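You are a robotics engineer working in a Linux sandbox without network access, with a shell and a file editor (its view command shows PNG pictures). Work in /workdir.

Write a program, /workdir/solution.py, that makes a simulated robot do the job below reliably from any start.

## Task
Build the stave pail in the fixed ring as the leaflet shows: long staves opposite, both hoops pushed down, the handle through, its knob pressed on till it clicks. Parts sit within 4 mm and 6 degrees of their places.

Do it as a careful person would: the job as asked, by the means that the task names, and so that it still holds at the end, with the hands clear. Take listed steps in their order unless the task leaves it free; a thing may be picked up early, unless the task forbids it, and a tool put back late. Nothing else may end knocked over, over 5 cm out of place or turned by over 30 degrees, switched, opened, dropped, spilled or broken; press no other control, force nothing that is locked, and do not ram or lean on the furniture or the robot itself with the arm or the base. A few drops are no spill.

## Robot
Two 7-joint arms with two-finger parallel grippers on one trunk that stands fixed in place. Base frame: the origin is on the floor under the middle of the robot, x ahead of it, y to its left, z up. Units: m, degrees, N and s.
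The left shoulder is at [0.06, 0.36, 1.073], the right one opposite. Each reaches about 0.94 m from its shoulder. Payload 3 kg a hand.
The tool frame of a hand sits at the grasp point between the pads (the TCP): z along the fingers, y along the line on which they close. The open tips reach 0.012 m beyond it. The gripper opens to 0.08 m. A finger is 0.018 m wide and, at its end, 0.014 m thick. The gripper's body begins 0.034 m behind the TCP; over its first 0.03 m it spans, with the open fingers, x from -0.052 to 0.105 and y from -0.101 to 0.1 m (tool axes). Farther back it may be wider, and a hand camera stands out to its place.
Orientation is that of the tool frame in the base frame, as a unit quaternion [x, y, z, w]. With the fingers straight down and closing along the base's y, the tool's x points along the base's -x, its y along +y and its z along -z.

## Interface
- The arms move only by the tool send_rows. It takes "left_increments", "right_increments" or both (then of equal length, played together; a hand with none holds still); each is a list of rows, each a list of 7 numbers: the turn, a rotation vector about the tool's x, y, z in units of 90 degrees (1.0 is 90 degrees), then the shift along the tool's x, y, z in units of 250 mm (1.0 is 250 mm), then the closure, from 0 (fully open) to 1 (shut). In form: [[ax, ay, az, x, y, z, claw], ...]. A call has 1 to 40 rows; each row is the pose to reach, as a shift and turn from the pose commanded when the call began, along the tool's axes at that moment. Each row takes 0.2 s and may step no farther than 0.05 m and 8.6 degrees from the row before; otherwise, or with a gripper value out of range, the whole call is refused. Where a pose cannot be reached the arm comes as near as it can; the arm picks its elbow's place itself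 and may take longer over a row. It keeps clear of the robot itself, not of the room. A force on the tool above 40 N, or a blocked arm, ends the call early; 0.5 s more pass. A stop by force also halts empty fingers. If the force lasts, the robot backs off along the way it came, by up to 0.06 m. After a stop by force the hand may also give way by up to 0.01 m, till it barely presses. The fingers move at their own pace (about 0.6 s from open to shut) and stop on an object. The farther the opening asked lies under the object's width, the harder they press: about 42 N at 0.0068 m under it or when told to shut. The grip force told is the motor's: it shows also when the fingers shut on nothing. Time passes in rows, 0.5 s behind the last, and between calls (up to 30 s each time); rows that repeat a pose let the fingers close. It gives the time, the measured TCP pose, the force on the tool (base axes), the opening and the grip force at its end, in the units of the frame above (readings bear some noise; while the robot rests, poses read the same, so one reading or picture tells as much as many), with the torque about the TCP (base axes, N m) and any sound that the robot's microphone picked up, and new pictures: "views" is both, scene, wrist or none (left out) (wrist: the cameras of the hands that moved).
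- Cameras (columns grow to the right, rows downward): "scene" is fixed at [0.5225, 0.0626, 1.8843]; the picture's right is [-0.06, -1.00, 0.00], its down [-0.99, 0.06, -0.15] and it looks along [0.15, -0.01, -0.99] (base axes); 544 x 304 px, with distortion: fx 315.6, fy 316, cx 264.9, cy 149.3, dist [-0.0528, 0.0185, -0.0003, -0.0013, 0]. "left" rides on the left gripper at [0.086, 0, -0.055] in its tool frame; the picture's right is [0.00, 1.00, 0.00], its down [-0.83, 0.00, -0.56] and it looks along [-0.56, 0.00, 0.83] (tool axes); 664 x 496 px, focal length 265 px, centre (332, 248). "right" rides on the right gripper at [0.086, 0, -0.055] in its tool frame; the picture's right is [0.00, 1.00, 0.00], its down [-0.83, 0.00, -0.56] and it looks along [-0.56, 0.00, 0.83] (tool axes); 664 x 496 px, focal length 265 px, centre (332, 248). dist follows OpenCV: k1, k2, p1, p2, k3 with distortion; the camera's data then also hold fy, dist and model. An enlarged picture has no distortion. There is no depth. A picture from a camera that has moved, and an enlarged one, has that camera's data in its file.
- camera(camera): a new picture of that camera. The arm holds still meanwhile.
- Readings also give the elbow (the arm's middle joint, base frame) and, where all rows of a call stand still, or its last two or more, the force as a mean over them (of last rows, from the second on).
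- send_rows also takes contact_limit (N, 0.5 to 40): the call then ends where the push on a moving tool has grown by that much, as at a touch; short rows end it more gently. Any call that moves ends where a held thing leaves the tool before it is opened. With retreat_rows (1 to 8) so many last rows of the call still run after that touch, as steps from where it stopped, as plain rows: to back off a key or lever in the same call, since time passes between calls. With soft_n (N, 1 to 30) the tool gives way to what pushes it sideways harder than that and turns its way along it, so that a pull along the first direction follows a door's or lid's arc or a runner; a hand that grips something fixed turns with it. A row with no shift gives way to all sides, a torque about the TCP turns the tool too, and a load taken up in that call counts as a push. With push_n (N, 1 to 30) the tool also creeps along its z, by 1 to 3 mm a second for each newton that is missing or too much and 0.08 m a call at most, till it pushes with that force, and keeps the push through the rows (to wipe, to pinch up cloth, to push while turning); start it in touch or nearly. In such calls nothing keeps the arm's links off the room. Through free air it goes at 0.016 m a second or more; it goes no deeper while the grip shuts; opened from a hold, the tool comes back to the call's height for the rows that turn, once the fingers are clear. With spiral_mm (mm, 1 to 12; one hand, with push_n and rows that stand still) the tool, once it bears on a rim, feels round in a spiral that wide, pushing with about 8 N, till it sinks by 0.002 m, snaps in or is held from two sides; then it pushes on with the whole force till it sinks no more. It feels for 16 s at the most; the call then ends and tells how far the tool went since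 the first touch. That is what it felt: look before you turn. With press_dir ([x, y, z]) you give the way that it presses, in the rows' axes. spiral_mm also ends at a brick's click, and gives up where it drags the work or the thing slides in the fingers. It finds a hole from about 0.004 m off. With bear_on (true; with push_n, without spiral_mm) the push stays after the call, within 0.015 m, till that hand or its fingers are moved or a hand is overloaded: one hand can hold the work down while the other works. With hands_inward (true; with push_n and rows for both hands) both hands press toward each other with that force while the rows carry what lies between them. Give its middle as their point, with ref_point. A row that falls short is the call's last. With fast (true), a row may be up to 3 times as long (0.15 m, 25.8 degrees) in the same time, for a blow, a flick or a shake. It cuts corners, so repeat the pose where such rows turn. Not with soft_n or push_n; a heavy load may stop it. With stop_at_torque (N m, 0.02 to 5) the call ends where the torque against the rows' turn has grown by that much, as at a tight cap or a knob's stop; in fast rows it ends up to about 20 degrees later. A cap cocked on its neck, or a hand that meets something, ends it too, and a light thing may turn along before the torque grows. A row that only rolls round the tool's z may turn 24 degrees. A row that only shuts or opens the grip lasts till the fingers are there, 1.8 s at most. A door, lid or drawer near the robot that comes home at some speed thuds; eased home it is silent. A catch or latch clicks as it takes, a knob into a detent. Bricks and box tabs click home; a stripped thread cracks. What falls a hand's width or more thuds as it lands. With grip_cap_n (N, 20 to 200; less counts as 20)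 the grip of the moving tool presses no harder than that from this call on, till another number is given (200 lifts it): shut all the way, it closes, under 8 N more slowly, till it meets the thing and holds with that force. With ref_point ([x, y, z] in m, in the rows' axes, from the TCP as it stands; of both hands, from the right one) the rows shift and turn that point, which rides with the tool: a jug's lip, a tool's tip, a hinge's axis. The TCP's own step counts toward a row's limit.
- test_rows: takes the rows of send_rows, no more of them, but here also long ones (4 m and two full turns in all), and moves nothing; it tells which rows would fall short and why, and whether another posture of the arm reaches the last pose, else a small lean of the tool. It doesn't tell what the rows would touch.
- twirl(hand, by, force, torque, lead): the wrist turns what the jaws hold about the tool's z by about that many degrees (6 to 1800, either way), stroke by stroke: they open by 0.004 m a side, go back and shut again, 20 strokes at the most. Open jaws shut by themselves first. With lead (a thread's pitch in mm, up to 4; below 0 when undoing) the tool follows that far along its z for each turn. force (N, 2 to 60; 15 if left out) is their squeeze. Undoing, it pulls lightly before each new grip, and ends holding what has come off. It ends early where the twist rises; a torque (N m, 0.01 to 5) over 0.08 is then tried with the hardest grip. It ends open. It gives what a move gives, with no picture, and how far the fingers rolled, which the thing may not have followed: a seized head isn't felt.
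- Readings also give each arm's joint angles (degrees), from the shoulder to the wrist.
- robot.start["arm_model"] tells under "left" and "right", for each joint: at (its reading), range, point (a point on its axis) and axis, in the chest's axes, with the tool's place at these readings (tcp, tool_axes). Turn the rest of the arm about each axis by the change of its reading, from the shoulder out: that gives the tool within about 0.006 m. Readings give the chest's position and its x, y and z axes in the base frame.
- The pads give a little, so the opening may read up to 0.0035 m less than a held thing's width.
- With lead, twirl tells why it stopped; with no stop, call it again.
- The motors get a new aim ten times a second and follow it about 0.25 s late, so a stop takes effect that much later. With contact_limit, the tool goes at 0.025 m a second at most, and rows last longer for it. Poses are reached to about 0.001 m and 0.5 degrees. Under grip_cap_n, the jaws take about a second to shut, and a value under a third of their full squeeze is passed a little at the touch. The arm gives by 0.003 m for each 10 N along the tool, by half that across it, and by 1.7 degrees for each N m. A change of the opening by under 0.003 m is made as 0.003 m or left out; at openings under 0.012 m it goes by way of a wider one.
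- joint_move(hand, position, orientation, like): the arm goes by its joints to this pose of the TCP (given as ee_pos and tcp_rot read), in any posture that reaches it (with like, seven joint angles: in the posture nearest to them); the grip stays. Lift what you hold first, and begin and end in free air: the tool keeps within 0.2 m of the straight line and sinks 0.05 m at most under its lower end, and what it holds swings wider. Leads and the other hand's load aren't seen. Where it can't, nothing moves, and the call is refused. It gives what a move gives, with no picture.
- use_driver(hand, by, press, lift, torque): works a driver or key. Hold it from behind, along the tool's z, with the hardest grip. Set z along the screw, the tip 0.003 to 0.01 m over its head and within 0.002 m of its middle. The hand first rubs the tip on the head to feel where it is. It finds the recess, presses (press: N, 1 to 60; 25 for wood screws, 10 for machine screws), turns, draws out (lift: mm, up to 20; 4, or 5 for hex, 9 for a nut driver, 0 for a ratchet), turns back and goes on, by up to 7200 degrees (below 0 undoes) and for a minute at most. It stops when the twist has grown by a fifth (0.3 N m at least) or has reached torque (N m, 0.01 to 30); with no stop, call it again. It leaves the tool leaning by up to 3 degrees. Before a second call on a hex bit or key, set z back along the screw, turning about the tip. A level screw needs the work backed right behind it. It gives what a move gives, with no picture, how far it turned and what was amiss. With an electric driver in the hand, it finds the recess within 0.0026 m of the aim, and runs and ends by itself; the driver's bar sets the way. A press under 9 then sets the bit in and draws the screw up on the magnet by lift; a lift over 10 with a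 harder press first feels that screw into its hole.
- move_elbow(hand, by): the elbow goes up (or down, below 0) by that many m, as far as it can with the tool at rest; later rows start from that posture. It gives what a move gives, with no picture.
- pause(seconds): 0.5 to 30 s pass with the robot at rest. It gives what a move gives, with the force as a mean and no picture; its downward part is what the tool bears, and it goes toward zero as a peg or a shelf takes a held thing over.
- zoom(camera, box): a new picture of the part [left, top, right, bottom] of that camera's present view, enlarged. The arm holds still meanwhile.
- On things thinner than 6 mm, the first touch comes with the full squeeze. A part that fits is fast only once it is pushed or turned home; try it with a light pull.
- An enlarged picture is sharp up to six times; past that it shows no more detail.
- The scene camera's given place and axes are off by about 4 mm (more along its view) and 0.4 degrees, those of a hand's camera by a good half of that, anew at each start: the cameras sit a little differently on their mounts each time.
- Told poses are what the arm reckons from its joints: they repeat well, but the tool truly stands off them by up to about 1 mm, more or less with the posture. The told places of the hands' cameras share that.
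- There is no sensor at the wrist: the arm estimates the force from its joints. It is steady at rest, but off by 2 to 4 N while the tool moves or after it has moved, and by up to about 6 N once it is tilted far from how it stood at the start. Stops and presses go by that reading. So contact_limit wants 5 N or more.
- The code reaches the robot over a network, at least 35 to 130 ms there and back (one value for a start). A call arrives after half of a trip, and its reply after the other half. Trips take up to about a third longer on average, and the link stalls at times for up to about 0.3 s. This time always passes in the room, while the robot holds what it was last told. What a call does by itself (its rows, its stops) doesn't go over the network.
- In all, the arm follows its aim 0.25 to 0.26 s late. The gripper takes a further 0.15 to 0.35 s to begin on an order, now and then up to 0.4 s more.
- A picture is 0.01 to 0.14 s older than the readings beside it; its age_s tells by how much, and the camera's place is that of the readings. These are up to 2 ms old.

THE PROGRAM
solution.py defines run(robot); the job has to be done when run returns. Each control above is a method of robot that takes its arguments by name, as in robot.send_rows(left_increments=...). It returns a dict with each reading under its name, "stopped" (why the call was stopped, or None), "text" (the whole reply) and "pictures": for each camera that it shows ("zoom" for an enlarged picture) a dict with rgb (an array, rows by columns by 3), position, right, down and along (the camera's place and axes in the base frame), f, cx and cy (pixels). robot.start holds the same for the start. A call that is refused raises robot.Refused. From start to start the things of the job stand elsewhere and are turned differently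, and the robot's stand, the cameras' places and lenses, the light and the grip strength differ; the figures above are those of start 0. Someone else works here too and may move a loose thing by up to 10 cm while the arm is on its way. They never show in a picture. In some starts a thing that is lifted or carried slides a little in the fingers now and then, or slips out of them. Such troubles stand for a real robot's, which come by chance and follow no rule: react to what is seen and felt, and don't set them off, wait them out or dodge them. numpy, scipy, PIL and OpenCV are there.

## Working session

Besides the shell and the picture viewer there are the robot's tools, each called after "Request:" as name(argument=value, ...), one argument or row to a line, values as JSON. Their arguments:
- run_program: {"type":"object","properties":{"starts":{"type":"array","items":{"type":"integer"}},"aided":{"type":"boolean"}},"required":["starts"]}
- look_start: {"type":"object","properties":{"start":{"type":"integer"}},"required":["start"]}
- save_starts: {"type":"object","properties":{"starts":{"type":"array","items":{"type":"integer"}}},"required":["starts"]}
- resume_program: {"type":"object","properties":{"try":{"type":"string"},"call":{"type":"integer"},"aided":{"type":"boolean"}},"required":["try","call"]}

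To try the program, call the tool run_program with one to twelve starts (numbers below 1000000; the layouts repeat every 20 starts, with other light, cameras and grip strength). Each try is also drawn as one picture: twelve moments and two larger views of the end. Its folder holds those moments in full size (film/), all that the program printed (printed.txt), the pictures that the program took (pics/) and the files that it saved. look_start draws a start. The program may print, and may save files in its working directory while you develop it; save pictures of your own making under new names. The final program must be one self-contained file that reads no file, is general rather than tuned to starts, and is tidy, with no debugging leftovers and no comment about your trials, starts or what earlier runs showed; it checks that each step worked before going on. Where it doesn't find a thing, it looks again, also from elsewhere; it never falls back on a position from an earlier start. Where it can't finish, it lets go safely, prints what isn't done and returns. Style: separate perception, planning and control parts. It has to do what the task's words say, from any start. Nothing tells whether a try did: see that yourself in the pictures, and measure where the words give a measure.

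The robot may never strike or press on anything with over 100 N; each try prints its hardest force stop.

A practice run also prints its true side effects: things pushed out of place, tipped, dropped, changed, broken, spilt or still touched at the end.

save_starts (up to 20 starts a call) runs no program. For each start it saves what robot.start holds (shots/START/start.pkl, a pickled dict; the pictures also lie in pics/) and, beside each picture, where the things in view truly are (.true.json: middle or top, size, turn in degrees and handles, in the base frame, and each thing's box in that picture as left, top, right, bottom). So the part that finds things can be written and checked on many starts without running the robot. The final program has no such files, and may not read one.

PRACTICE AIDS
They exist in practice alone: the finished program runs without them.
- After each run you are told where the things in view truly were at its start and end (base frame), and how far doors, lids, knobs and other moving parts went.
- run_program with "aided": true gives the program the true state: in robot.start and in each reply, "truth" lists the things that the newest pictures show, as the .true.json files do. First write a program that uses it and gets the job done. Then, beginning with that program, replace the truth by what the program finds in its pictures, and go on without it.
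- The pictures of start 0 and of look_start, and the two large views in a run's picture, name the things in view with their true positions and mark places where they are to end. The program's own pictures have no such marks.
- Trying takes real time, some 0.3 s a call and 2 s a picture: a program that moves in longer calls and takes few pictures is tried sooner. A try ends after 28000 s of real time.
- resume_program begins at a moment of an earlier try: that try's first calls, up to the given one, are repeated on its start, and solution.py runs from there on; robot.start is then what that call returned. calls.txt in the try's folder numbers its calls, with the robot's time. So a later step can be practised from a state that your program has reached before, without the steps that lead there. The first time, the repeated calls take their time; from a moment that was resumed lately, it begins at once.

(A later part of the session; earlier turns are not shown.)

Request:
resume_program(
  try="077_start103",
  call=456,
  aided=true,
)

```text
start 103: the program ran to its end; ended at 982 s after 119 calls; force stops 0; side effects: none; picture: runs/079_start103/film.png
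truly, at the start (base frame, m): long stave middle [0.854, -0.263, 0.843], turned -180.0 degrees; short stave middle [0.785, -0.18, 0.81], turned -180.0 degrees; short stave middle [0.785, -0.097, 0.81], turned -180.0 degrees; short stave middle [0.717, -0.263, 0.81], turned -180.0 degrees; short stave middle [0.717, -0.18, 0.81], turned -180.0 degrees; long stave middle [0.854, -0.097, 0.843], turned -180.0 degrees; short stave middle [0.717, -0.097, 0.81], turned -180.0 degrees; short stave middle [0.649, -0.263, 0.81], turned -180.0 degrees; short stave middle [0.649, -0.18, 0.81], turned -180.0 degrees; short stave middle [0.649, -0.097, 0.81], turned -180.0 degrees; broad hoop middle [0.876, 0.328, 0.749], turned -88.0 degrees; narrow hoop middle [0.692, 0.483, 0.746], turned -90.0 degrees; pail handle middle [0.644, 0.134, 0.758], turned 0.0 degrees; handle knob middle [0.693, -0.025, 0.75], turned -7.0 degrees; pail bottom middle [0.81, 0.1, 0.761], turned -90.0 degrees
truly, at the end (base frame, m): long stave middle [0.808, 0.028, 0.85], turned -90.0 degrees; short stave middle [0.785, -0.18, 0.81], turned -180.0 degrees; short stave middle [0.785, -0.097, 0.81], turned -180.0 degrees; short stave middle [0.717, -0.263, 0.81], turned -180.0 degrees; short stave middle [0.717, -0.18, 0.81], turned -180.0 degrees; long stave middle [0.808, 0.171, 0.85], turned 90.0 degrees; short stave middle [0.852, 0.039, 0.817], turned -56.0 degrees; short stave middle [0.853, 0.16, 0.817], turned 54.0 degrees; short stave middle [0.878, 0.121, 0.817], turned 18.0 degrees; short stave middle [0.879, 0.075, 0.818], turned -18.0 degrees; broad hoop middle [0.876, 0.328, 0.749], turned -88.0 degrees; narrow hoop middle [0.692, 0.483, 0.746], turned -90.0 degrees; pail handle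 middle [0.644, 0.134, 0.758], turned 0.0 degrees; handle knob middle [0.693, -0.025, 0.75], turned -7.0 degrees
GAVE UP 1 enough
```

```bash
cd /workdir; cut -c1-200 runs/079_start103/dbg.txt | head -80
```

```text
[458] ######## step 1 standing the staves in the ring
[458] PRINT Standing the staves: test; looking them over
[505] REVIEW racked 5 seated 5 strays [] missing 0 0 70
[505] STATE r505
[510] seated -18 lean 0.1 sway 0.1 foot [-0.  -2.5 -0.2] sup 0.86 vs truth [ 0.3 -0.3 -0.7] tilt 0/0.2
[510] seated 18 lean -29.1 sway 0.4 foot [-0.3  0.7  2.6] sup 0.79 vs truth [ 2.1  1.1 -2.4] tilt 29/29.1
[510] seated -54 lean 0.2 sway 0.3 foot [ 0.6 -2.5  0.2] sup 0.53 vs truth [-0.3 -0.8 -0.3] tilt 0/0.4
[510] seated -90 lean -0.0 sway 0.1 foot [ 0.5 -2.2 -0.2] sup 0.91 vs truth [-0.2 -0.5 -0.2] tilt 0/0.1
[513] seated -18 lean 0.0 sway 0.1 foot [ 0.3 -2.4 -0.3] sup 0.90 vs truth [ 0.6 -0.2 -0.8] tilt 0/0.1
[513] seated 18 lean -29.1 sway -0.0 foot [-0.4  1.   2.8] sup 0.72 vs truth [ 1.8  1.6 -2.2] tilt 29/29.1
[519] seated -18 lean 0.0 sway 0.0 foot [ 0.1 -2.9  0.1] sup 0.86 vs truth [ 0.3 -0.6 -0.4] tilt 0/0.1
[519] seated 18 lean -29.0 sway 0.4 foot [-1.6  0.5  4.5] sup 0.81 vs truth [ 1.1  0.6 -0.4] tilt 29/29.0
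[519] seated -54 lean 0.0 sway 0.1 foot [ 0.8 -2.6  0.2] sup 0.69 vs truth [-0.2 -0.7 -0.3] tilt 0/0.1
[519] PRINT A stave leans; setting it upright
[536] seated -18 lean -0.2 sway -0.4 foot [ 0.4 -3.7  0.4] sup 0.92 vs truth [ 0.2 -0.9 -0.1] tilt 0/0.5
[536] seated -54 lean -0.0 sway 0.2 foot [ 0.7 -2.2  0.2] sup 0.61 vs truth [-0.  -0.5  0.7] tilt 0/0.2
[536]    -> l-92 r72 z0 t0 | l92 r71 z0 t0 | s-55 r74 z0 t0 | s19 r72 z0 t0 | s-20 r73 z0 t0
[536] === seat 54 left cost 45.1
[536] STATE s5
[542] racked lean 0.0 sway 0.0 foot [0.  0.  0.2] sup 0.78 vs truth [ 0.5 -0.8 -0.1] tilt 0/0.0
[550] held SHO shift [-0.2  0.3 -0.7] turn [-0.  -0.1 -0.4] sup 0.77 vs truth [ 0.2 -0.4  0.4] tilt 3/3.3
[552] held SHO shift [-0.2  0.3  0.1] turn [-0.1  0.1 -0.2] sup 0.85 vs truth [0.2 0.  0.1] tilt 2/2.5
[564] seated -18 lean -0.3 sway -0.6 foot [ 0.4 -4.7  0.7] sup 0.76 vs truth [-0.1 -1.6  0.1] tilt 0/0.7
[564] seated 18 lean -0.1 sway -0.1 foot [-2.3 -1.7  0.4] sup 0.86 vs truth [ 0.2 -0.4  0.9] tilt 0/0.2
[564] seated -54 lean -0.0 sway 0.3 foot [ 0.7 -2.5  0.4] sup 0.48 vs truth [-0.3 -0.7  0.9] tilt 0/0.3
[564] seated -90 lean 0.1 sway -0.2 foot [ 0.8 -2.2 -0.7] sup 0.74 vs truth [ 0.3 -0.9 -0.7] tilt 0/0.2
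[568] seated -18 lean 0.2 sway -0.3 foot [-0.6 -4.   0.4] sup 0.70 vs truth [-0.4 -1.1 -0.1] tilt 0/0.3
[568] seated 18 lean 0.1 sway 0.0 foot [-2.4 -1.5  0. ] sup 0.85 vs truth [ 0.3 -0.4  0.5] tilt 0/0.1
[568] seated -54 lean 0.1 sway 0.4 foot [ 0.8 -2.1  0.1] sup 0.48 vs truth [-0.  -0.6  0.6] tilt 0/0.4
[568] seated -90 lean 0.0 sway -0.2 foot [ 0.8 -2.3 -0.4] sup 0.81 vs truth [ 0.1 -0.7 -0.4] tilt 0/0.2
[573] seated -18 lean 0.3 sway -0.3 foot [-0.4 -3.9 -0. ] sup 0.71 vs truth [-0.2 -1.1 -0.5] tilt 0/0.4
[573] seated 18 lean 0.0 sway -0.0 foot [-2.4 -1.6  0. ] sup 0.86 vs truth [ 0.3 -0.4  0.5] tilt 0/0.0
[573] seated -54 lean 0.3 sway -0.1 foot [ 0.8 -3.1 -0.7] sup 0.51 vs truth [-0.3 -1.1 -0.2] tilt 0/0.3
[573] seated -90 lean 0.0 sway -0.2 foot [ 0.8 -2.3 -0.6] sup 0.79 vs truth [ 0.1 -0.8 -0.6] tilt 0/0.2
[573]    -> l-92 r72 z0 t0 | l92 r71 z0 t0 | s-55 r74 z0 t0 | s54 r74 z0 t0 | s17 r71 z0 t0 | s-20 r73 z0 t0
[573] === seat -126 right cost 0.4
[573] STATE s6
[573] PRINT GAVE UP 1 enough
[573] Traceback (most recent call last):
  File "solution.py", line 3470, in job
    steps[k][1]()
    ~~~~~~~~~~~^^
  File "solution.py", line 2787, in run
    self.advance(retrieve_first=rounds < 4)
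    ~~~~~~~~~~~~^^^^^^^^^^^^^^^^^^^^^^^^^^^
  File "solution.py", line 2812, in advance
    if not any(task() for task in tasks + chances):
           ~~~^^^^^^^^^^^^^^^^^^^^^^^^^^^^^^^^^^^^
  File "solution.py", line 2812, in <genexpr>
    if not any(task() for task in tasks + chances):
               ~~~~^^
  File "solution.py", line 2846, in serve
    self.seat(arm, stave, place.pose, plan, around)
    ~~~~~~~~~^^^^^^^^^^^^^^^^^^^^^^^^^^^^^^^^^^^^^^
  File "solution.py", line 3438, in seat2
    def seat2(s,arm,stave,place,plan,ar): say('=== seat',round(azimuth(place[:3,0])),arm.name,'cost %.1f'%plan.cost); save(shop,'s%d'%len(shop.seated)); return seat(s,arm,stave,place,plan,ar)
                                                                                                                                                                ~~~~^^^^^^^^^^^^^^^^^^^^^^^^^^^
  File "solution.py", line 3489, in seat3
    if len(s.shop.seated)>=6: raise robot.Refused('enough')
                              ^^^^^^^^^^^^^^^^^^^^^^^^^^^^^
Refused: enough

[573] STATE fail
```

```bash
cd /workdir; cat dev/src/10_geometry.py dev/src/20_shapes.py
```

```text
# ======================================================================================
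# Geometry
# ======================================================================================

X, Y, Z = np.eye(3)


def unit(vectors):
    vectors = np.asarray(vectors, float)
    return vectors / np.maximum(np.linalg.norm(vectors, axis=-1, keepdims=True), 1e-12)


def dot(first, second):
    return np.sum(first * second, axis=-1)


def rotation(vector):
    """The rotation matrix of a rotation vector in radians."""
    return cv2.Rodrigues(np.array(vector, float))[0]


def turn(axis, degrees):
    return rotation(unit(axis) * math.radians(degrees))


def frame(z, y):
    """Axes with the given z, and with their y as near to the given one as can be."""
    z = unit(z)
    y = unit(y - z * dot(y, z))
    return np.column_stack([np.cross(y, z), y, z])


def pose(position=(0, 0, 0), axes=np.eye(3)):
    matrix = np.eye(4)
    matrix[:3, :3], matrix[:3, 3] = axes, position
    return matrix


def inverse(matrix):
    return pose(-matrix[:3, 3] @ matrix[:3, :3], matrix[:3, :3].T)


def outward(matrix, points):
    """Points given in a pose's own axes, as seen from outside."""
    return np.asarray(points) @ matrix[:3, :3].T + matrix[:3, 3]


def carried(matrices, points):
    """Points that ride on each of several poses, as seen from outside."""
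    return points @ np.swapaxes(matrices[..., :3, :3], -1, -2) + matrices[..., None, :3, 3]


def inward(matrix, points):
    """Outside points in a pose's own axes."""
    return (np.asarray(points) - matrix[:3, 3]) @ matrix[:3, :3]


def shifted(matrix, shift):
    return pose(matrix[:3, 3] + shift, matrix[:3, :3])


def backed(matrix, distance):
    """The pose drawn back along its own z."""
    return shifted(matrix, -distance * matrix[:3, 2])


def twisted(matrix, change, pivot=(0, 0, 0)):
    """The pose shifted by change[:3] and turned by change[3:] about a pivot, in its own axes."""
    axes = rotation(change[3:])
    return matrix @ pose(pivot - axes @ pivot + change[:3], axes)


def apart(first, second):
    """The distance and the angle in degrees between two poses."""
    cosine = (np.trace(first[:3, :3].T @ second[:3, :3]) - 1) / 2
    return (np.linalg.norm(first[:3, 3] - second[:3, 3]),
            math.degrees(math.acos(np.clip(cosine, -1, 1))))


def angle(first, second):
    """The angle in degrees between two directions."""
    return np.degrees(np.arccos(np.clip(dot(unit(first), unit(second)), -1, 1)))


def azimuth(vector):
    return math.degrees(math.atan2(vector[1], vector[0]))


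def wrapped(degrees, about=0.0, period=360.0):
    return (degrees - about + period / 2) % period - period / 2 + about


def line(start, goal, step, degrees=5.0):
    """Evenly spaced poses from just after start up to goal."""
    distance, swing = apart(start, goal)
    count = max(1, math.ceil(max(distance / step, swing / degrees)))
    vector = Rotation.from_matrix(start[:3, :3].T @ goal[:3, :3]).as_rotvec()
    return [pose(start[:3, 3] + share * (goal[:3, 3] - start[:3, 3]),
                 start[:3, :3] @ rotation(share * vector))
            for share in np.arange(1, count + 1) / count]


def grid(*axes):
    """All combinations of the given values, one to a row."""
    return np.stack(np.meshgrid(*axes, indexing="ij"), -1).reshape(-1, len(axes)).astype(float)


def span(reach, step):
    """Values from -reach to reach."""
    count = math.ceil(reach / step - 1e-9)
    return np.arange(-count, count + 1) * step


def shortfall(values, wanted):
    return np.maximum(wanted - np.asarray(values), 0)


def padded(points, margin):
    """The corners of a cube round each of the points."""
    return (np.reshape(points, (-1, 1, 3)) + grid(*[(-margin, margin)] * 3)).reshape(-1, 3)


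def chained(start, goals, step):
    """Evenly spaced poses through one goal after another."""
    return [between for first, second in zip([start, *goals], goals) for between in line(first, second, step)]


# ======================================================================================
# Shapes of the parts and of the hand
# ======================================================================================

class Shape:
    """A solid made of convex pieces, each given by its corners.

    Its edges are sampled as `points` with their `tangents` and the `normals` of the two faces
    that meet there. Samples of one edge err together, so the longer it is, the less are their
    `votes`. `cloud` holds points all over the solid's edges, for measuring gaps.
    """

    def __init__(self, pieces, spacing=0.004):
        hulls = [ConvexHull(corners) for corners in pieces]
        faces = [np.unique(hull.equations.round(7), axis=0) for hull in hulls]
        self.planes = np.tile([0.0, 0.0, 0.0, -1.0], (len(faces), max(map(len, faces)), 1))
        for index, planes in enumerate(faces):
            self.planes[index, :len(planes)] = planes
        owners, points, tangents, normals, votes = map(np.array, zip(*(
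            (index, *sample) for index, hull in enumerate(hulls)
            for sample in self._edge_samples(hull, spacing))))
        depths = self._piece_distances(points)
        depths[np.arange(len(points)), owners] = 1.0
        bare = depths.min(axis=1) > 1e-4
        self.points, self.tangents, self.normals = points[bare], tangents[bare], normals[bare]
        self.votes = votes[bare]
        self.sharp = dot(self.normals[:, 0], self.normals[:, 1]) < math.cos(math.radians(30))
        cloud = np.concatenate([*pieces, points])
        self.cloud = cloud[np.unique(np.round(cloud / 0.004), axis=0, return_index=True)[1]]
        self.middle = (cloud.min(axis=0) + cloud.max(axis=0)) / 2
        self.radius = np.linalg.norm(cloud - self.middle, axis=1).max()

    @staticmethod
    def _edge_samples(hull, spacing):
        for facet, neighbours in enumerate(hull.neighbors):
            for corner, other in enumerate(neighbours):
                normals = hull.equations[[facet, other], :3]
                if other < facet or normals[0] @ normals[1] > 0.9995:
                    continue
                start, end = hull.points[np.delete(hull.simplices[facet], corner)]
                count = max(1, round(np.linalg.norm(end - start) / spacing))
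                for share in (np.arange(count) + 0.5) / count:
                    yield start + share * (end - start), unit(end - start), normals, 5 / (4 + count)

    def add_outline(self, points, normal):
        """Adds a closed line that shows on a face, such as the rim of a hole."""
        self.points = np.r_[self.points, points]
        self.tangents = np.r_[self.tangents, unit(np.roll(points, -1, axis=0) - np.roll(points, 1, axis=0))]
        self.normals = np.r_[self.normals, np.tile(normal, (len(points), 2, 1))]
        self.votes = np.r_[self.votes, np.full(len(points), 0.7)]
        self.sharp = np.r_[self.sharp, np.full(len(points), True)]

    def _plane_distances(self, points):
        flat = self.planes.reshape(-1, 4)
        return (points @ flat[:, :3].T + flat[:, 3]).reshape(len(points), *self.planes.shape[:2])

    def _piece_distances(self, points):
        return self._plane_distances(points).max(axis=2)

    def distance(self, points):
        """How far each point lies outside the solid at least; negative inside."""
        return self._piece_distances(points).min(axis=1)

    def hides(self, eye, points, growth=-2e-4):
        """Which points the solid, grown by so much, hides from the eye."""
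        here = self._plane_distances(points) - growth
        there = self._plane_distances(eye[None]) - growth
        crossing = here / np.where(here == there, 1e-12, here - there)
        enters = np.where(here > 0, np.where(there > 0, 2.0, crossing), 0.0).max(axis=2)
        leaves = np.where((here <= 0) & (there > 0), crossing, 1.0).min(axis=2)
        return (enters < leaves).any(axis=1)


@dataclass(eq=False)
class Body:
    """A shape at a pose."""
    shape: Shape
    pose: np.ndarray

    @property
    def middle(self):
        return outward(self.pose, self.shape.middle)

    @property
    def cloud(self):
        return outward(self.pose, self.shape.cloud)

    def distance(self, points):
        return self.shape.distance(inward(self.pose, points))


def gap_between(first, second):
    return min(first.distance(second.cloud).min(), second.distance(first.cloud).min())


def cloud_of(bodies):
    return np.concatenate([np.zeros((0, 3)), *(body.cloud for body in bodies)])


def all_but(bodies, *left_out):
    return [body for body in bodies if body not in left_out]


def revolved(profile, degrees):
    """The points of a (radius, height) profile, turned to each of the angles about z."""
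    return np.array([[radius * math.cos(a), radius * math.sin(a), height]
                     for a in np.radians(degrees) for radius, height in profile])


def lathed(*profiles, sides=24):
    return Shape([revolved(profile, np.arange(sides) * 360 / sides) for profile in profiles], 0.003)


def annulus(profile, sides=60):
    return Shape([revolved(profile, np.array([k, k + 1]) * 360 / sides) for k in range(sides)], 0.01)


# The pail's frame has its origin on the axis, under the bottom. A stave's own frame is that of
# the pail when the stave stands at azimuth 0, so its x points outward.
STAVE_COUNT = 10
STAVE_SPAN = 360 / STAVE_COUNT
TAPER = math.tan(math.radians(3))
STAVE_UP, STAVE_OUT = unit([-TAPER, 0, 1]), unit([1, 0, TAPER])
SHORT_HEIGHT, LONG_HEIGHT = 0.125, 0.19
HOLE_HEIGHT, HOLE_RADIUS = 0.165, 0.007
LEDGES = (0.028, 0.092)
BOTTOM_THICKNESS, BOTTOM_APOTHEM = 0.012, 0.075
RING_FOOT, RING_TOP, RING_RADIUS = -0.015, 0.016, 0.103
FOOT = np.array([0.079, 0.0, 0.008])
GROOVE_PLAY = 0.0015
RACK_FLOOR, RACK_HEIGHT, RAIL_LEAN = 0.008, 0.031, -6.3


def inner_radius(height):
    return 0.06965 - TAPER * height


def outer_radius(height, ledges=len(LEDGES)):
    """The radius of a stave's outer face, above so many of its ledges."""
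    return 0.08425 - TAPER * height - 0.00215 * ledges


def mid_wall(height):
    return (inner_radius(height) + outer_radius(height)) / 2


def stave_shape(crown):
    """A stave whose top is given as (height, share of the full width) levels."""
    def section(height, ledges, share=1.0, inner=None):
        inner = inner or inner_radius(height)
        half = (STAVE_SPAN / 2 - 0.2) * share
        side = inner * math.tan(math.radians(half))
        return np.vstack([[[inner, -side, height], [inner, side, height]],
                          revolved([(outer_radius(height, ledges), height)],
                                   np.linspace(-half, half, 5))])

    tongue = [section(h, 0, 0.97, BOTTOM_APOTHEM + 0.0005) for h in (0, BOTTOM_THICKNESS)]
    lower = [section(h, 0) for h in (BOTTOM_THICKNESS, LEDGES[0])]
    middle = [section(h, 1) for h in LEDGES]
    upper = [section(LEDGES[1], 2)] + [section(h, 2, share) for h, share in crown]
    return Shape([np.vstack(piece) for piece in (tongue, lower, middle, upper)], 0.003)


def holed(stave):
    """The stave with the rims of the handle's hole on both its faces."""
    turns = np.radians(np.arange(0, 360, 18))
    ys, zs = HOLE_RADIUS * np.cos(turns), HOLE_HEIGHT + HOLE_RADIUS * np.sin(turns)
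    stave.add_outline(np.column_stack([inner_radius(zs), ys, zs]), -STAVE_OUT)
    stave.add_outline(np.column_stack([np.sqrt(outer_radius(zs) ** 2 - ys ** 2), ys, zs]), STAVE_OUT)
    return stave


def hoop_shape(radius, height, ledge, wall=0.0022):
    """A hoop of this radius at the middle of its wall, with its origin at the lower rim."""
    shape = annulus(list(itertools.product((radius - wall / 2, radius + wall / 2), (0, height))))
    shape.wall_radius, shape.height, shape.ledge = radius, height, ledge
    return shape


def hoop_seat(shape, pail):
    return pail @ pose(shape.ledge * Z)


SHORT_STAVE = stave_shape([(SHORT_HEIGHT, 1.0)])
LONG_STAVE = holed(stave_shape([(0.171, 1.0), (0.182, 0.9), (0.188, 0.63), (LONG_HEIGHT, 0.3)]))
BROAD_HOOP = hoop_shape(0.0824, 0.018, LEDGES[0])
NARROW_HOOP = hoop_shape(0.0769, 0.012, LEDGES[1])
RING = annulus([(0.0848, RING_FOOT), (RING_RADIUS, RING_FOOT), (RING_RADIUS, RING_TOP),
                (0.0867, RING_TOP), (0.0848, RING_TOP - 0.002)])
BOTTOM = Shape([revolved([(BOTTOM_APOTHEM / math.cos(math.radians(STAVE_SPAN / 2)), height)
                          for height in (0, BOTTOM_THICKNESS)],
                         np.arange(STAVE_COUNT) * STAVE_SPAN)])
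RING_DISC = lathed([(RING_RADIUS, RING_FOOT), (RING_RADIUS, RING_TOP)])
RACK = Shape([grid((-0.123, 0.123), (-0.125, 0.125), (0, RACK_HEIGHT))])

# The handle's origin is at its tip, the knob's at the mouth of its hole; z is their axis.
ROD_RADIUS, ROD_LENGTH, HEAD_RADIUS = 0.006, 0.16, 0.011
KNOB_DEPTH, REST_HEIGHT = 0.012, 0.018
KNOB_PROFILE = np.array([(0.0085, 0), (HEAD_RADIUS, 0.003), (HEAD_RADIUS, 0.015), (0.007, 0.02)])
KNOB = lathed(KNOB_PROFILE)
HANDLE = lathed([(0.003, 0), (ROD_RADIUS, 0.003), (ROD_RADIUS, ROD_LENGTH)], KNOB_PROFILE + [0, ROD_LENGTH])
HANDLE.sharp[:] = False
# The rest in which the handle lies at first, in the handle's frame with x upward.
REST_FORK = ((0.004, (-0.016, -0.007)), (-ROD_RADIUS, (-0.007, 0.007)), (0.004, (0.007, 0.016)))
REST = Shape([grid((-REST_HEIGHT, -0.013), (-0.005, 0.005), (0.033, 0.141)),
              *(grid((-REST_HEIGHT, top), across, (along - 0.006, along + 0.006))
                for along in (0.033, 0.141) for top, across in REST_FORK)])

# The hand in its tool frame, as (lowest corner, highest corner) boxes. A finger's boxes count y
# from its pad.
FULL_OPENING, FINGERTIP = 0.08, 0.012
WRIST_RADIUS, WRIST_BULGE = 0.06, 0.075
PALM_BOXES = np.array([
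    [(-0.019, -0.102, -0.11), (0.019, 0.102, -0.034)],
    [(-0.026, -0.07, -0.11), (0.026, 0.07, -0.055)],
    [(-0.032, -0.04, -0.11), (0.032, 0.04, -0.075)],
    [(-0.052, -0.019, -0.085), (-0.02, 0.019, -0.046)],
    [(0.072, -0.014, -0.086), (0.11, 0.014, -0.05)],
    [(0.02, -0.006, -0.1), (0.08, 0.006, -0.068)],
    [(-0.044, -0.044, -0.3), (0.044, 0.044, -0.1)]])
FINGER_BOXES = np.array([
    [(-0.009, 0, -0.008), (0.009, 0.014, FINGERTIP)],
    [(-0.0105, 0, -0.018), (0.0105, 0.02, -0.008)],
    [(-0.011, 0, -0.034), (0.011, 0.026, -0.018)]])


def finger_boxes(opening):
    boxes = FINGER_BOXES + Y * opening / 2
    return np.concatenate([boxes, np.sort(boxes * [1, -1, 1], axis=1)])


def hand_boxes(opening):
    return np.concatenate([PALM_BOXES, finger_boxes(opening)])


def hand_distance(tool, opening, points):
    """How far each point is from the hand; negative inside."""
    boxes = hand_boxes(opening)
    beyond = (np.abs(inward(tool, points)[:, None] - boxes.mean(axis=1))
              - (boxes[:, 1] - boxes[:, 0]) / 2)
    return (np.linalg.norm(np.maximum(beyond, 0), axis=2)
            + np.minimum(beyond.max(axis=2), 0)).min(axis=1)


@functools.cache
def hand_cloud(opening, spacing=0.014):
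    """Points on the hand's surface, in the tool frame."""
    clouds = []
    for low, high in hand_boxes(opening):
        points = grid(*(np.linspace(a, b, math.ceil((b - a) / spacing) + 1)
                        for a, b in zip(low, high)))
        clouds.append(points[(np.isclose(points, low) | np.isclose(points, high)).any(axis=1)])
    cloud = np.concatenate(clouds)
    return cloud[hand_distance(np.eye(4), opening, cloud) > -1e-4]


def finger_shape(opening):
    return Shape([grid(*box.T) for box in finger_boxes(opening)], 1.0)
```

```bash
cd /workdir; cat dev/src/30_views.py dev/src/31_finding.py
```

```text
# ======================================================================================
# Perception: laying shapes over the edges in pictures
# ======================================================================================

def camera_pose(picture):
    """The camera's told pose: x to the picture's right, y downward, z along the view."""
    return pose(picture["position"], frame(picture["along"], np.array(picture["down"])))


def sampled(image, pixels):
    """The image's channels at (column, row) places of shape (n, m, 2); zero outside it."""
    pixels = np.asarray(pixels, np.float32)
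    return np.concatenate([cv2.remap(image, part, None, cv2.INTER_LINEAR)
                           for part in np.array_split(pixels, len(pixels) // 30000 + 1)])


def doubled(directions):
    """Directions in a picture as vectors at twice their angles, so that opposite ones count alike."""
    return np.stack([directions[..., 0] ** 2 - directions[..., 1] ** 2, 2 * directions.prod(axis=-1)], axis=-1)


class View:
    """A picture with its camera's pose, and the fingers in front of the lens if there are any."""

    def __init__(self, picture, camera, fingers=None):
        rgb = np.ascontiguousarray(picture["rgb"], np.uint8)
        self.focal = np.array([picture["f"], picture.get("fy", picture["f"])])
        self.centre = np.array([picture["cx"], picture["cy"]]) - 0.5
        if np.any(picture.get("dist", 0)):
            matrix = np.vstack([np.column_stack([np.diag(self.focal), self.centre]), Z])
            rgb = cv2.undistort(rgb, matrix, np.array(picture["dist"]))
        self.size = np.array(rgb.shape[1::-1])
        self.pose, self.fingers = camera, fingers
        self.lab = cv2.cvtColor(rgb.astype(np.float32) / 255, cv2.COLOR_RGB2Lab)
        smooth = cv2.GaussianBlur(self.lab, (0, 0), 1.0)
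        self.slopes = [cv2.Sobel(smooth, -1, dx, 1 - dx, scale=1 / 8) for dx in (1, 0)]
        self._grains = {}

    def project(self, points):
        """The pixels of points, and the size of a pixel there."""
        local = inward(self.pose, points)
        depths = np.maximum(local[..., 2:], 0.01)
        return self.centre + self.focal * local[..., :2] / depths, depths[..., 0] / self.focal[0]

    def shows(self, points, others=()):
        """Which points lie in the picture with nothing in front of them."""
        pixels = self.project(points)[0]
        seen = np.all((pixels > 3) & (pixels < self.size - 4), axis=1)
        blockers = [(body, -2e-4) for body in others]
        if self.fingers:
            seen &= (inward(self.pose, points) @ [0, 1, -0.8]) < 0
            blockers.append((self.fingers, 0.001))
        eye = self.pose[:3, 3]
        for body, growth in blockers:
            ahead = body.middle - eye
            near = seen & (np.linalg.norm(np.cross(unit(points - eye), ahead), axis=1)
                           < body.shape.radius + 0.004)
            if near.any():
                seen[near] = ~body.shape.hides(inward(body.pose, eye),
                                               inward(body.pose, points[near]), growth)
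        return seen

    def edges_of(self, body, others=()):
        """The indices of the body's edge samples that should show here."""
        shape = body.shape
        rays = unit(inward(body.pose, self.pose[:3, 3]) - shape.points)
        facing = dot(shape.normals, rays[:, None]) > 0
        showing = (facing[:, 0] != facing[:, 1]) | (shape.sharp & facing.all(axis=1))
        indices = np.flatnonzero(showing & (np.abs(dot(rays, shape.tangents)) < 0.97))
        return indices[self.shows(outward(body.pose, shape.points[indices]), [body, *others])]

    def normals_of(self, body, indices):
        """The pixels of edge samples, the directions across the edges, and the pixel size."""
        points = outward(body.pose, body.shape.points[indices])
        pixels, scales = self.project(points)
        ahead = self.project(points + 1e-4 * body.shape.tangents[indices] @ body.pose[:3, :3].T)[0]
        return pixels, unit(ahead - pixels)[:, ::-1] * [1, -1], scales

    def tint(self):
        """The colours with their brightness taken out."""
        return cv2.GaussianBlur(self.lab[..., 1:] / (self.lab[..., :1] + 16), (0, 0), 0.7)

    def foreground(self, table_tint):
        """From 0 where the picture has the table's colour to 1 where it has another."""
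        along = self.tint() @ unit(table_tint).astype(np.float32) / np.linalg.norm(table_tint)
        return np.clip((0.65 - along) / 0.3, 0, 1).astype(np.float32)

    def grain(self, blur):
        """How clearly the edges run one way, as a vector at twice their angle."""
        level = round(math.log2(blur) * 2)
        if level not in self._grains:
            across, down = self.slopes
            xx, yy, xy = dot(across, across), dot(down, down), dot(across, down)
            grain = np.dstack([xx - yy, 2 * xy]) / (xx + yy + 2.5 ** 2)[..., None]
            self._grains[level] = cv2.GaussianBlur(grain, (0, 0), 2 ** (level / 2))
        return self._grains[level]

    def match(self, body, others, reach):
        """For the body's showing edge samples, the picture's likeliest edge within reach."""
        indices = self.edges_of(body, others)
        if not len(indices):
            return Matches(self, *(np.zeros(s) for s in ((0, 3), (0, 2), (0, 2), 0, 0, 0)))
        pixels, normals, scales = self.normals_of(body, indices)
        reaches = np.maximum(reach / scales, 1.5)[:, None]
        offsets = span(reaches.max() + 1, 0.5)
        places = pixels[:, None] + offsets[:, None] * normals[:, None]
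        across, down = (sampled(slope, places) for slope in self.slopes)
        nx, ny = normals.T[..., None, None]
        strengths = (np.linalg.norm(across * nx + down * ny, axis=2)
                     - 0.7 * np.linalg.norm(down * nx - across * ny, axis=2))
        before, middle, after = strengths[:, :-2], strengths[:, 1:-1], strengths[:, 2:]
        offsets = offsets[1:-1]
        peaks = (middle >= before) & (middle > after) & (middle > 0.5) & (np.abs(offsets) <= reaches)
        merits = peaks * np.sqrt(np.maximum(middle, 0)) * np.exp(-(offsets / reaches) ** 2)
        best = np.arange(len(indices)), merits.argmax(axis=1)
        bend = np.minimum(before[best] - 2 * middle[best] + after[best], -1e-6)
        found = offsets[best[1]] + np.clip(0.25 * (before[best] - after[best]) / bend, -0.25, 0.25)
        weights = peaks[best] * middle[best] ** 2 / (middle[best] ** 2 + 1.5 ** 2)
        return Matches(self, body.shape.points[indices], pixels + found[:, None] * normals,
                       normals, scales, weights, body.shape.votes[indices])


@dataclass
class Matches:
    """Points of a shape, with the edges in a view that they should lie on."""
    view: View
    points: np.ndarray
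    pixels: np.ndarray
    normals: np.ndarray
    scales: np.ndarray
    weights: np.ndarray
    votes: np.ndarray

    def misses(self, body_pose):
        """How far the points lie beside their edges, in metres, with the shape at that pose."""
        pixels = self.view.project(outward(body_pose, self.points))[0]
        return dot(pixels - self.pixels, self.normals) * self.scales


def search(views, body, shifts, step, others=(), samples=90):
    """How well the edges in the views bear the body out, for each shift of it: -1 to 1."""
    total, count = np.zeros(len(shifts)), 0
    centred = Body(body.shape, shifted(body.pose, shifts.mean(axis=0)))
    for view in views:
        indices = view.edges_of(centred, others)
        indices = indices[::len(indices) // samples + 1]
        if len(indices) < 8:
            continue
        _, normals, scales = view.normals_of(centred, indices)
        grain = view.grain(max(0.4 * step / scales.mean(), 0.5))
        points = outward(body.pose, body.shape.points[indices])
        votes = body.shape.votes[indices] / body.shape.votes.mean()
        total += dot(sampled(grain, view.project(points + shifts[:, None])[0]), doubled(normals)) @ votes
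        count += votes.sum()
    return total / max(count, 0.3 * samples)


def hone(views, body, others, spread, samples=50):
    """The body, shifted and turned about its middle by about the spread, where edges bear it out best.

    The search is by chance, in ever smaller steps. The spread is in the body's own axes, in metres and degrees.
    """
    random, shape, showing = np.random.default_rng(0), body.shape, []
    for view in views:
        indices = view.edges_of(body, others)
        showing.append(indices[::len(indices) // samples + 1])
    poses = (body.pose @ pose(shape.middle))[None]
    for scale, keep in zip((1, 0.6, 0.35, 0.2), (25, 10, 5, 1)):
        changes = scale * random.normal(size=(800, 6)) * np.r_[spread[:3], np.radians(spread[3:])]
        changes[:len(poses)] = 0
        steps = np.tile(np.eye(4), (len(changes), 1, 1))
        steps[:, :3, :3], steps[:, :3, 3] = Rotation.from_rotvec(changes[:, 3:]).as_matrix(), changes[:, :3]
        poses, scores = np.resize(poses, steps.shape) @ steps, np.zeros(len(steps))
        for view, indices in zip(views, showing):
            if len(indices):
                points = shape.points[indices] - shape.middle
                pixels, sizes = view.project(carried(poses, points))
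                way = view.project(carried(poses, points + 1e-3 * shape.tangents[indices]))[0] - pixels
                grain = sampled(view.grain(max(0.0025 * scale / sizes.mean(), 0.5)), pixels)
                scores += dot(grain, doubled(unit(way)[..., ::-1] * [1, -1])) @ shape.votes[indices]
        poses = poses[np.argsort(-scores)[:keep]]
    return Body(shape, poses[0] @ pose(-shape.middle))


def align(pairs_at, slack, others, reach):
    """The parameters that lay bodies best over their views.

    pairs_at(parameters) lists (view, body) pairs. The parameters are expected to be zero,
    give or take their slack.
    """
    slack = np.asarray(slack, float)
    free = np.diag(slack)[:, slack > 0]
    state = np.zeros(free.shape[1])
    for width in np.maximum(reach * np.array([1, 1, 0.6, 0.4, 0.25, 0.15]), 0.0007):
        matches = [view.match(body, others, width) for view, body in pairs_at(free @ state)]
        weights = np.concatenate([m.weights * m.votes for m in matches])
        noise = np.maximum(np.concatenate([m.scales for m in matches]) * 0.6, 0.3 * width)

        def misses(trial):
            return np.concatenate([m.misses(body.pose) for m, (_, body)
                                   in zip(matches, pairs_at(free @ trial))]) / noise

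        errors = misses(state)
        slopes = np.array([misses(state + 0.01 * d) - errors for d in np.eye(len(state))]) / 0.01
        step = np.zeros(len(state))
        for _ in range(4):
            trust = 0.6 * weights / (1 + (errors + step @ slopes) ** 2)
            step = -np.linalg.solve((slopes * trust) @ slopes.T + np.eye(len(state)),
                                    slopes @ (trust * errors) + state)
        state += step
    return free @ state


def fit(views, body, slack, others=(), pivot=None, reach=0.003):
    """The body where the views show it. The slack is in its own axes, in metres and degrees."""
    pivot = body.shape.middle if pivot is None else pivot

    def moved(change):
        return Body(body.shape, twisted(body.pose, change, pivot))

    return moved(align(lambda change: [(view, moved(change)) for view in views],
                       np.r_[slack[:3], np.radians(slack[3:])], others, reach))


def support(views, body, others=(), above=-math.inf):
    """The share of the body's showing edges that the views bear out; of those above a height in its own frame."""
    matches = [view.match(body, others, 0.0007) for view in views]
    votes = [m.votes * (m.points[:, 2] > above) for m in matches]
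    return sum(m.weights @ own for m, own in zip(matches, votes)) / max(sum(map(np.sum, votes)), 20)


# ======================================================================================
# Perception: finding the parts
# ======================================================================================

WORK_AREA = np.array([(0.5, -0.5), (1.1, 0.7)])
TABLE_HEIGHTS = np.arange(0.64, 0.86, 0.015)
MAP_CELL = 0.002
LEAST_SUPPORT, FAIR_SUPPORT, GOOD_SUPPORT = 0.35, 0.55, 0.75


def work_area_points(height):
    low, high = WORK_AREA
    xs, ys = (np.arange(a, b, MAP_CELL) for a, b in zip(low, high))
    return grid(xs, ys, [height]).reshape(len(xs), len(ys), 3)


def measure_table_tint(view):
    """The colour that most of the work area has."""
    points = work_area_points(TABLE_HEIGHTS.mean())[::8, ::8].reshape(-1, 3)
    tints = sampled(view.tint(), view.project(points[view.shows(points)])[0][None])[0]
    neighbours = (np.linalg.norm(tints[:, None] - tints[::10], axis=2) < 0.08).sum(axis=0)
    return np.median(tints[np.linalg.norm(tints - tints[::10][neighbours.argmax()], axis=1) < 0.15], axis=0)


def footprints(view, table_tint, variants, count=3, known=()):
    """The places where one of the variants would cover the table as the view shows it covered.

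    The variants are bodies with their middles over the origin. The best comes first, and what
    lies in or behind known bodies is left out.
    """
    foreground, maps, found = view.foreground(table_tint), {}, []
    for body in variants:
        height = round(body.middle[2], 3)
        if height not in maps:
            points = work_area_points(height)
            maps[height] = points, sampled(foreground - 0.3, view.project(points)[0])
        points, cover = maps[height]
        steps = span(body.shape.radius + 0.014, MAP_CELL)
        distances = body.distance(grid(steps, steps, [height])).reshape(len(steps), -1)
        inside, around = distances < 0.0008, (distances > 0.004) & (distances < 0.012)
        scores = cv2.filter2D(cover, -1, (inside / inside.sum() - around / around.sum()).astype(np.float32),
                              borderType=cv2.BORDER_CONSTANT)
        peaks = (scores == cv2.dilate(scores, np.ones((11, 11)))) & (scores > 0.12)
        found += [(score, Body(body.shape, shifted(body.pose, point * [1, 1, 0])))
                  for score, point in zip(scores[peaks], points[peaks])]
    best = []
    for _, body in sorted(found, key=lambda item: -item[0]):
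        if (all(np.linalg.norm((body.middle - other.middle)[:2]) > 0.03 for other in best)
                and all(body.distance(other.cloud).min() > -0.004 for other in known)
                and view.shows(body.middle[None], known)[0]):
            best.append(body)
            if len(best) == count:
                break
    return best


def centred(shape, axes, height, over=(0, 0)):
    """The shape, so turned, with its middle at that height over a place."""
    return Body(shape, pose(np.r_[over[:2], height] - axes @ shape.middle, axes))


def best_fit(views, variants, shifts, step, slack, others=(), pivot=None, tries=2):
    """The best supported body among the shifted variants, fitted, and its support."""
    rough = []
    for body in variants:
        scores = search(views, body, shifts, step, others)
        rough.append((scores.max(), Body(body.shape, shifted(body.pose, shifts[scores.argmax()]))))
    fitted = [fit(views, body, slack, others, pivot, reach=1.2 * step)
              for _, body in sorted(rough, key=lambda item: -item[0])[:tries]]
    return max(((body, support(views, body, others)) for body in fitted), key=lambda item: item[1])


def level_shifts(reach, step):
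    return grid(span(reach, step), span(reach, step), [0])


def upright_pail(matrix):
    """The pail's frame, turned by whole staves so that its x points most nearly ahead."""
    return pose(matrix[:3, 3], turn(Z, wrapped(azimuth(matrix[:3, 0]), period=STAVE_SPAN)))


def find_pail(view, table_tint):
    """The pail's frame from one wide view, or None."""
    discs = [centred(RING_DISC, np.eye(3), height - RING_FOOT) for height in TABLE_HEIGHTS]
    for disc in footprints(view, table_tint, discs):
        ray = unit(disc.middle - view.pose[:3, 3])
        shifts = (level_shifts(0.009, 0.003)[:, None] + span(0.04, 0.008)[:, None] * ray).reshape(-1, 3)
        turned = [Body(BOTTOM, disc.pose @ pose(axes=turn(Z, yaw))) for yaw in np.arange(0, STAVE_SPAN, 4)]
        bottom, _ = best_fit([view], turned, shifts, 0.003, [0.01, 0.01, 0.02, 0, 0, 3], tries=4)
        ring = Body(RING, bottom.pose)
        if support([view], bottom, [ring]) > 0.5 and support([view], ring, [bottom]) > 0.35:
            return upright_pail(bottom.pose)
    return None


def calibrate(views, pail):
    """The pail's frame and the camera's correction, from views of the bottom from all round."""
    def pairs_at(change):
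        correction, frame_now = twisted(np.eye(4), change[6:12]), twisted(pail, change[:6])
        return [(view, Body(BOTTOM, view.pose @ inverse(view.pose @ correction) @ shifted(frame_now, own)))
                for view, own in zip(views, change[12:].reshape(-1, 3))]

    slack = ([0.008] * 3 + [0, 0, 0.04] + [0.002, 0.002, 0.004] + [0.005] * 3 + [0.0004] * 3 * len(views))
    change = align(pairs_at, slack, [Body(RING, pail)], 0.008)
    if np.median([support([view], body, [Body(RING, body.pose)]) for view, body in pairs_at(change)]) < 0.6:
        raise Trouble("the views of the bottom do not agree")
    return twisted(pail, change[:6]), twisted(np.eye(4), change[6:12])


def find_rack(view, table_tint, pail):
    """The rack from one wide view, or None."""
    height = pail[2, 3] + RING_FOOT + RACK_HEIGHT / 2
    boxes = [centred(RACK, turn(Z, yaw), height) for yaw in range(-45, 45, 5)]
    return next(iter(footprints(view, table_tint, boxes, 1, [Body(RING, pail), Body(BOTTOM, pail)])), None)


def paleness(views, stave, shifts):
    """How pale the views show a short stave's top, for each shift of it: 0 to 1."""
    top = outward(stave.pose, grid([mid_wall(SHORT_HEIGHT)], span(0.012, 0.006), [SHORT_HEIGHT]))
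    return np.mean([sampled(view.lab[..., 0], view.project(top + shifts[:, None])[0]).min(axis=1)
                    for view in views], axis=0) / 100


def find_racked_staves(views, rack):
    """The ten staves, which all face one way, as views from above show them."""
    tiles = level_shifts(0.12, 0.06) + rack.pose[:3, 3] * [1, 1, 0]
    shifts = level_shifts(0.03, 0.002)
    places = (tiles[:, None] + shifts).reshape(-1, 3)

    def peaks(shape, yaw, count, others):
        stave = centred(shape, turn(Z, yaw), rack.pose[2, 3] + RACK_FLOOR + shape.middle[2])
        all_but_the_tops = Body(RACK, shifted(rack.pose, (2 * shape.middle[2] - 0.07) * Z))
        scores = np.concatenate([search(views, stave, tile + shifts, 0.002, [all_but_the_tops, *others], 60)
                                 for tile in tiles])
        if shape is SHORT_STAVE:
            scores += paleness(views, stave, places)
        found, total = list(others), 0.0
        while len(found) < len(others) + count:
            for other in found:
                scores[np.linalg.norm((places - other.middle)[:, :2], axis=1) < 0.04] = -1
            found.append(Body(shape, shifted(stave.pose, places[scores.argmax()])))
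            total += scores.max()
        return total, yaw, found

    _, yaw, shorts = max((peaks(SHORT_STAVE, azimuth(rack.pose[:3, 0]) + way, STAVE_COUNT - 2, [])
                          for way in (0, 90, 180, 270)), key=lambda option: option[0])
    staves = peaks(LONG_STAVE, yaw, 2, shorts)[2]
    for stave in staves:
        others = [rack, *all_but(staves, stave)]
        stave.pose = fit(views, stave, [0.003, 0.003, 0.0003, 0, 0, 2], others).pose
        if support(views, stave, others) < LEAST_SUPPORT:
            raise Trouble("the staves in the rack cannot all be made out")
    return staves


def leaning(place, lean, sway=0.0, shift=(0, 0, 0)):
    """A stave's pose, leaning outward and swaying sideways about its foot by so many degrees."""
    return twisted(place, np.r_[shift, np.radians([sway, lean, 0])], FOOT)


def stance(stave, place):
    """The stave's lean and sway in degrees, and the shift of its foot, as against a place."""
    relative = inverse(place) @ stave.pose
    up = relative[:3, 2]
    return (math.degrees(math.atan2(up[0], up[2])), math.degrees(math.atan2(-up[1], up[2])),
            outward(relative, FOOT) - FOOT)


def in_row(seen, slot):
    """The pose in the rack that a stave can have, given how it was seen near a slot."""
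    lean, _, shift = stance(seen, slot)
    tipped = abs(lean) > 2.5
    return leaning(slot, lean * tipped, 0, shift * [tipped, 1, tipped])


def in_groove(seen, place):
    """The pose in the ring that a stave can have, given how it was seen; None if it stands too high."""
    lean, sway, shift = stance(seen, place)
    return leaning(place, lean, sway, np.clip(shift, -GROOVE_PLAY, GROOVE_PLAY)) if shift[2] < 0.009 else None


def refind_racked(views, shape, place, others, reach):
    """A stave within reach of its place in the rack, where it may slide and lean; or None."""
    variants = [Body(shape, leaning(place, lean)) for lean in np.arange(-14, 12, 1.0)]
    shifts = span(reach, 0.002)[:, None] * place[:3, 1]
    slack = [0.0007, 0.003, 0.0005, 0.3, 2, 2]
    expected = fit(views, Body(shape, place), slack, others, FOOT)
    stave, share = max([(expected, support(views, expected, others)),
                        best_fit(views, variants, shifts, 0.002, slack, others, FOOT, 4)], key=lambda item: item[1])
    return stave if share > LEAST_SUPPORT else None


def refind_seated(views, stave, place, others):
    """A stave at its place in the ring, even if it leans or stands high; or None."""
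    variants = [Body(stave.shape, leaning(place, lean, sway)) for lean in range(-34, 21) for sway in (-2, 0, 2)]
    shifts = grid([0], span(0.004, 0.002), [0, 0.004, 0.008, 0.012, 0.016]) @ place[:3, :3].T
    slack = [0.001, 0.002, 0.001, 0.7, 2, 1.5]
    best = fit(views, stave, slack, others, FOOT)
    share = support(views, best, others)
    for aside in (-0.002, 0.002):
        if share < GOOD_SUPPORT:
            other = fit(views, Body(stave.shape, stave.pose @ pose(aside * Y)), slack, others, FOOT, 0.0015)
            if (other_share := support(views, other, others)) > share + 0.05:
                best, share = other, other_share
    if share < GOOD_SUPPORT:
        other, other_share = best_fit(views, variants, shifts, 0.002, slack, others, FOOT, 4)
        if other_share > share + 0.12:
            best, share = other, other_share
    return best if share > LEAST_SUPPORT else None


def refind_bottom(views, pail, others):
    """The pose of the bottom, which lies loose in the ring. Each view may be off by a shift of its own."""
    def bottom_at(change):
        return twisted(pail, np.r_[change[:2], 0, 0, 0, change[2]])

    def pairs_at(change):
        return [(view, Body(shape, shifted(matrix, own))) for view, own in zip(views, change[3:].reshape(-1, 3))
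                for shape, matrix in ((RING, pail), (BOTTOM, bottom_at(change)))]

    return bottom_at(align(pairs_at, [0.002, 0.002, 0.02] + [0.001] * 3 * len(views), others, 0.003))


def refind_held(views, tool, load, others):
    """The held body's pose in the tool frame, after it may have slid between the pads; None if it hardly shows."""
    def slid(change):
        return Body(load.shape, twisted(tool, change) @ load.pose)

    def refined(start):
        slack = np.r_[0.002, 0.0005, 0.003, np.radians([1, 2, 1.5])]
        end = start + align(lambda change: [(view, slid(start + change)) for view in views], slack, others, 0.003)
        return support(views, slid(end), others), end

    def likeliest(turns):
        shifts = grid(span(0.008, 0.002), span(0.002, 0.001), span(0.012, 0.002))
        rough = []
        for turned in np.radians(turns):
            scores = search(views, slid(np.r_[0, 0, 0, turned]), shifts @ tool[:3, :3].T, 0.002, others)
            rough.append((scores.max(), np.r_[shifts[scores.argmax()], turned]))
        return [start for _, start in sorted(rough, key=lambda item: -item[0])[:3]]

    if sum(load.shape.votes[view.edges_of(slid(np.zeros(6)), others)].sum() for view in views) < 22:
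        return None
    slides = [(grid([0], span(12, 1.5), [0]), 0.04)]
    if load.shape is LONG_STAVE:
        slides.append((grid(span(6, 3), span(6, 3), span(6, 3)), 0.09))
    share, best = refined(np.zeros(6))
    for turns, margin in slides:
        other_share, other = max(map(refined, likeliest(turns)), key=lambda item: item[0])
        if other_share > share + margin:
            share, best = other_share, other
    while (again := refined(best))[0] > share + 0.015:
        share, best = again
    return Body(load.shape, inverse(tool) @ slid(best).pose) if share > LEAST_SUPPORT else None


def resting_poses(shape, table_height):
    """The ways in which a loose part may rest on the table, each with its middle over the origin."""
    def on_its_side(step, heights):
        return [centred(shape, frame(way, np.cross(way, Z)), table_height + height)
                for way in (turn(Z, yaw) @ X for yaw in range(0, 360, step)) for height in heights]

    if shape is HANDLE:
        return on_its_side(5, (0.009, REST_HEIGHT))
    upright = [centred(shape, np.eye(3), table_height + shape.middle[2])]
    return upright + on_its_side(20, (HEAD_RADIUS,)) if shape is KNOB else upright


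def refind_resting(views, variants, near, reach, others):
    """The variant that rests within reach of a place, fitted; or None."""
    rough = []
    for variant in variants:
        body = centred(variant.shape, variant.pose[:3, :3], variant.middle[2], near)
        shifts = level_shifts(reach, 0.002)
        scores = search(views, body, shifts, 0.003, others)
        rough.append((scores.max(), Body(body.shape, shifted(body.pose, shifts[scores.argmax()]))))
    fitted = []
    for _, body in sorted(rough, key=lambda item: -item[0])[:5]:
        upward = np.abs(body.pose[2, :3])
        slack = np.r_[0.003 - 0.002 * upward, 1.0 + 5.0 * upward] * [1, 1, 1, 1, 1, 0]
        body = fit(views, body, slack, others, reach=0.004)
        fitted.append((support(views, body, others), body))
    share, body = max(fitted, key=lambda item: item[0])
    return body if share > FAIR_SUPPORT else None


def clutter(view, table_tint):
    """A function that tells how much of the table is covered at the given points, from 0 to 1."""
    foreground = view.foreground(table_tint)
    return lambda points: sampled(foreground, view.project(points)[0][None]).mean()


def refind_hoop(views, shape, pail, others):
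    """A hoop round the pail, even if it has stuck on its way down; or None."""
    seat = hoop_seat(shape, pail)
    tilts = [np.eye(3)] + [turn(turn(Z, yaw) @ X, tilt) for tilt in (3, 6, 10) for yaw in range(0, 360, 30)]
    variants = [Body(shape, seat @ pose(axes=tilt)) for tilt in tilts]
    shifts = grid([0], [0], np.arange(0, LONG_HEIGHT - shape.ledge, 0.002))
    slack = [0.0015, 0.0015, 0.002, 2, 2, 0]
    seated = fit(views, Body(shape, seat), slack, others)
    share = support(views, seated, others)
    hoop, other_share = best_fit(views, variants, shifts, 0.002, slack, others, tries=4)
    if other_share < share + 0.08:
        hoop, other_share = seated, share
    return hoop if other_share > LEAST_SUPPORT else None


def register(view, landmarks, others):
    """Shifts the view's camera so that it sees the landmarks where they are known to stand.

    Returns that shift.
    """
    def pairs_at(shift):
        return [(view, Body(body.shape, shifted(body.pose, shift))) for body in landmarks]

    shift = align(pairs_at, [0.001] * 3, others, 0.004)
    view.pose = shifted(view.pose, -shift)
    return shift
```

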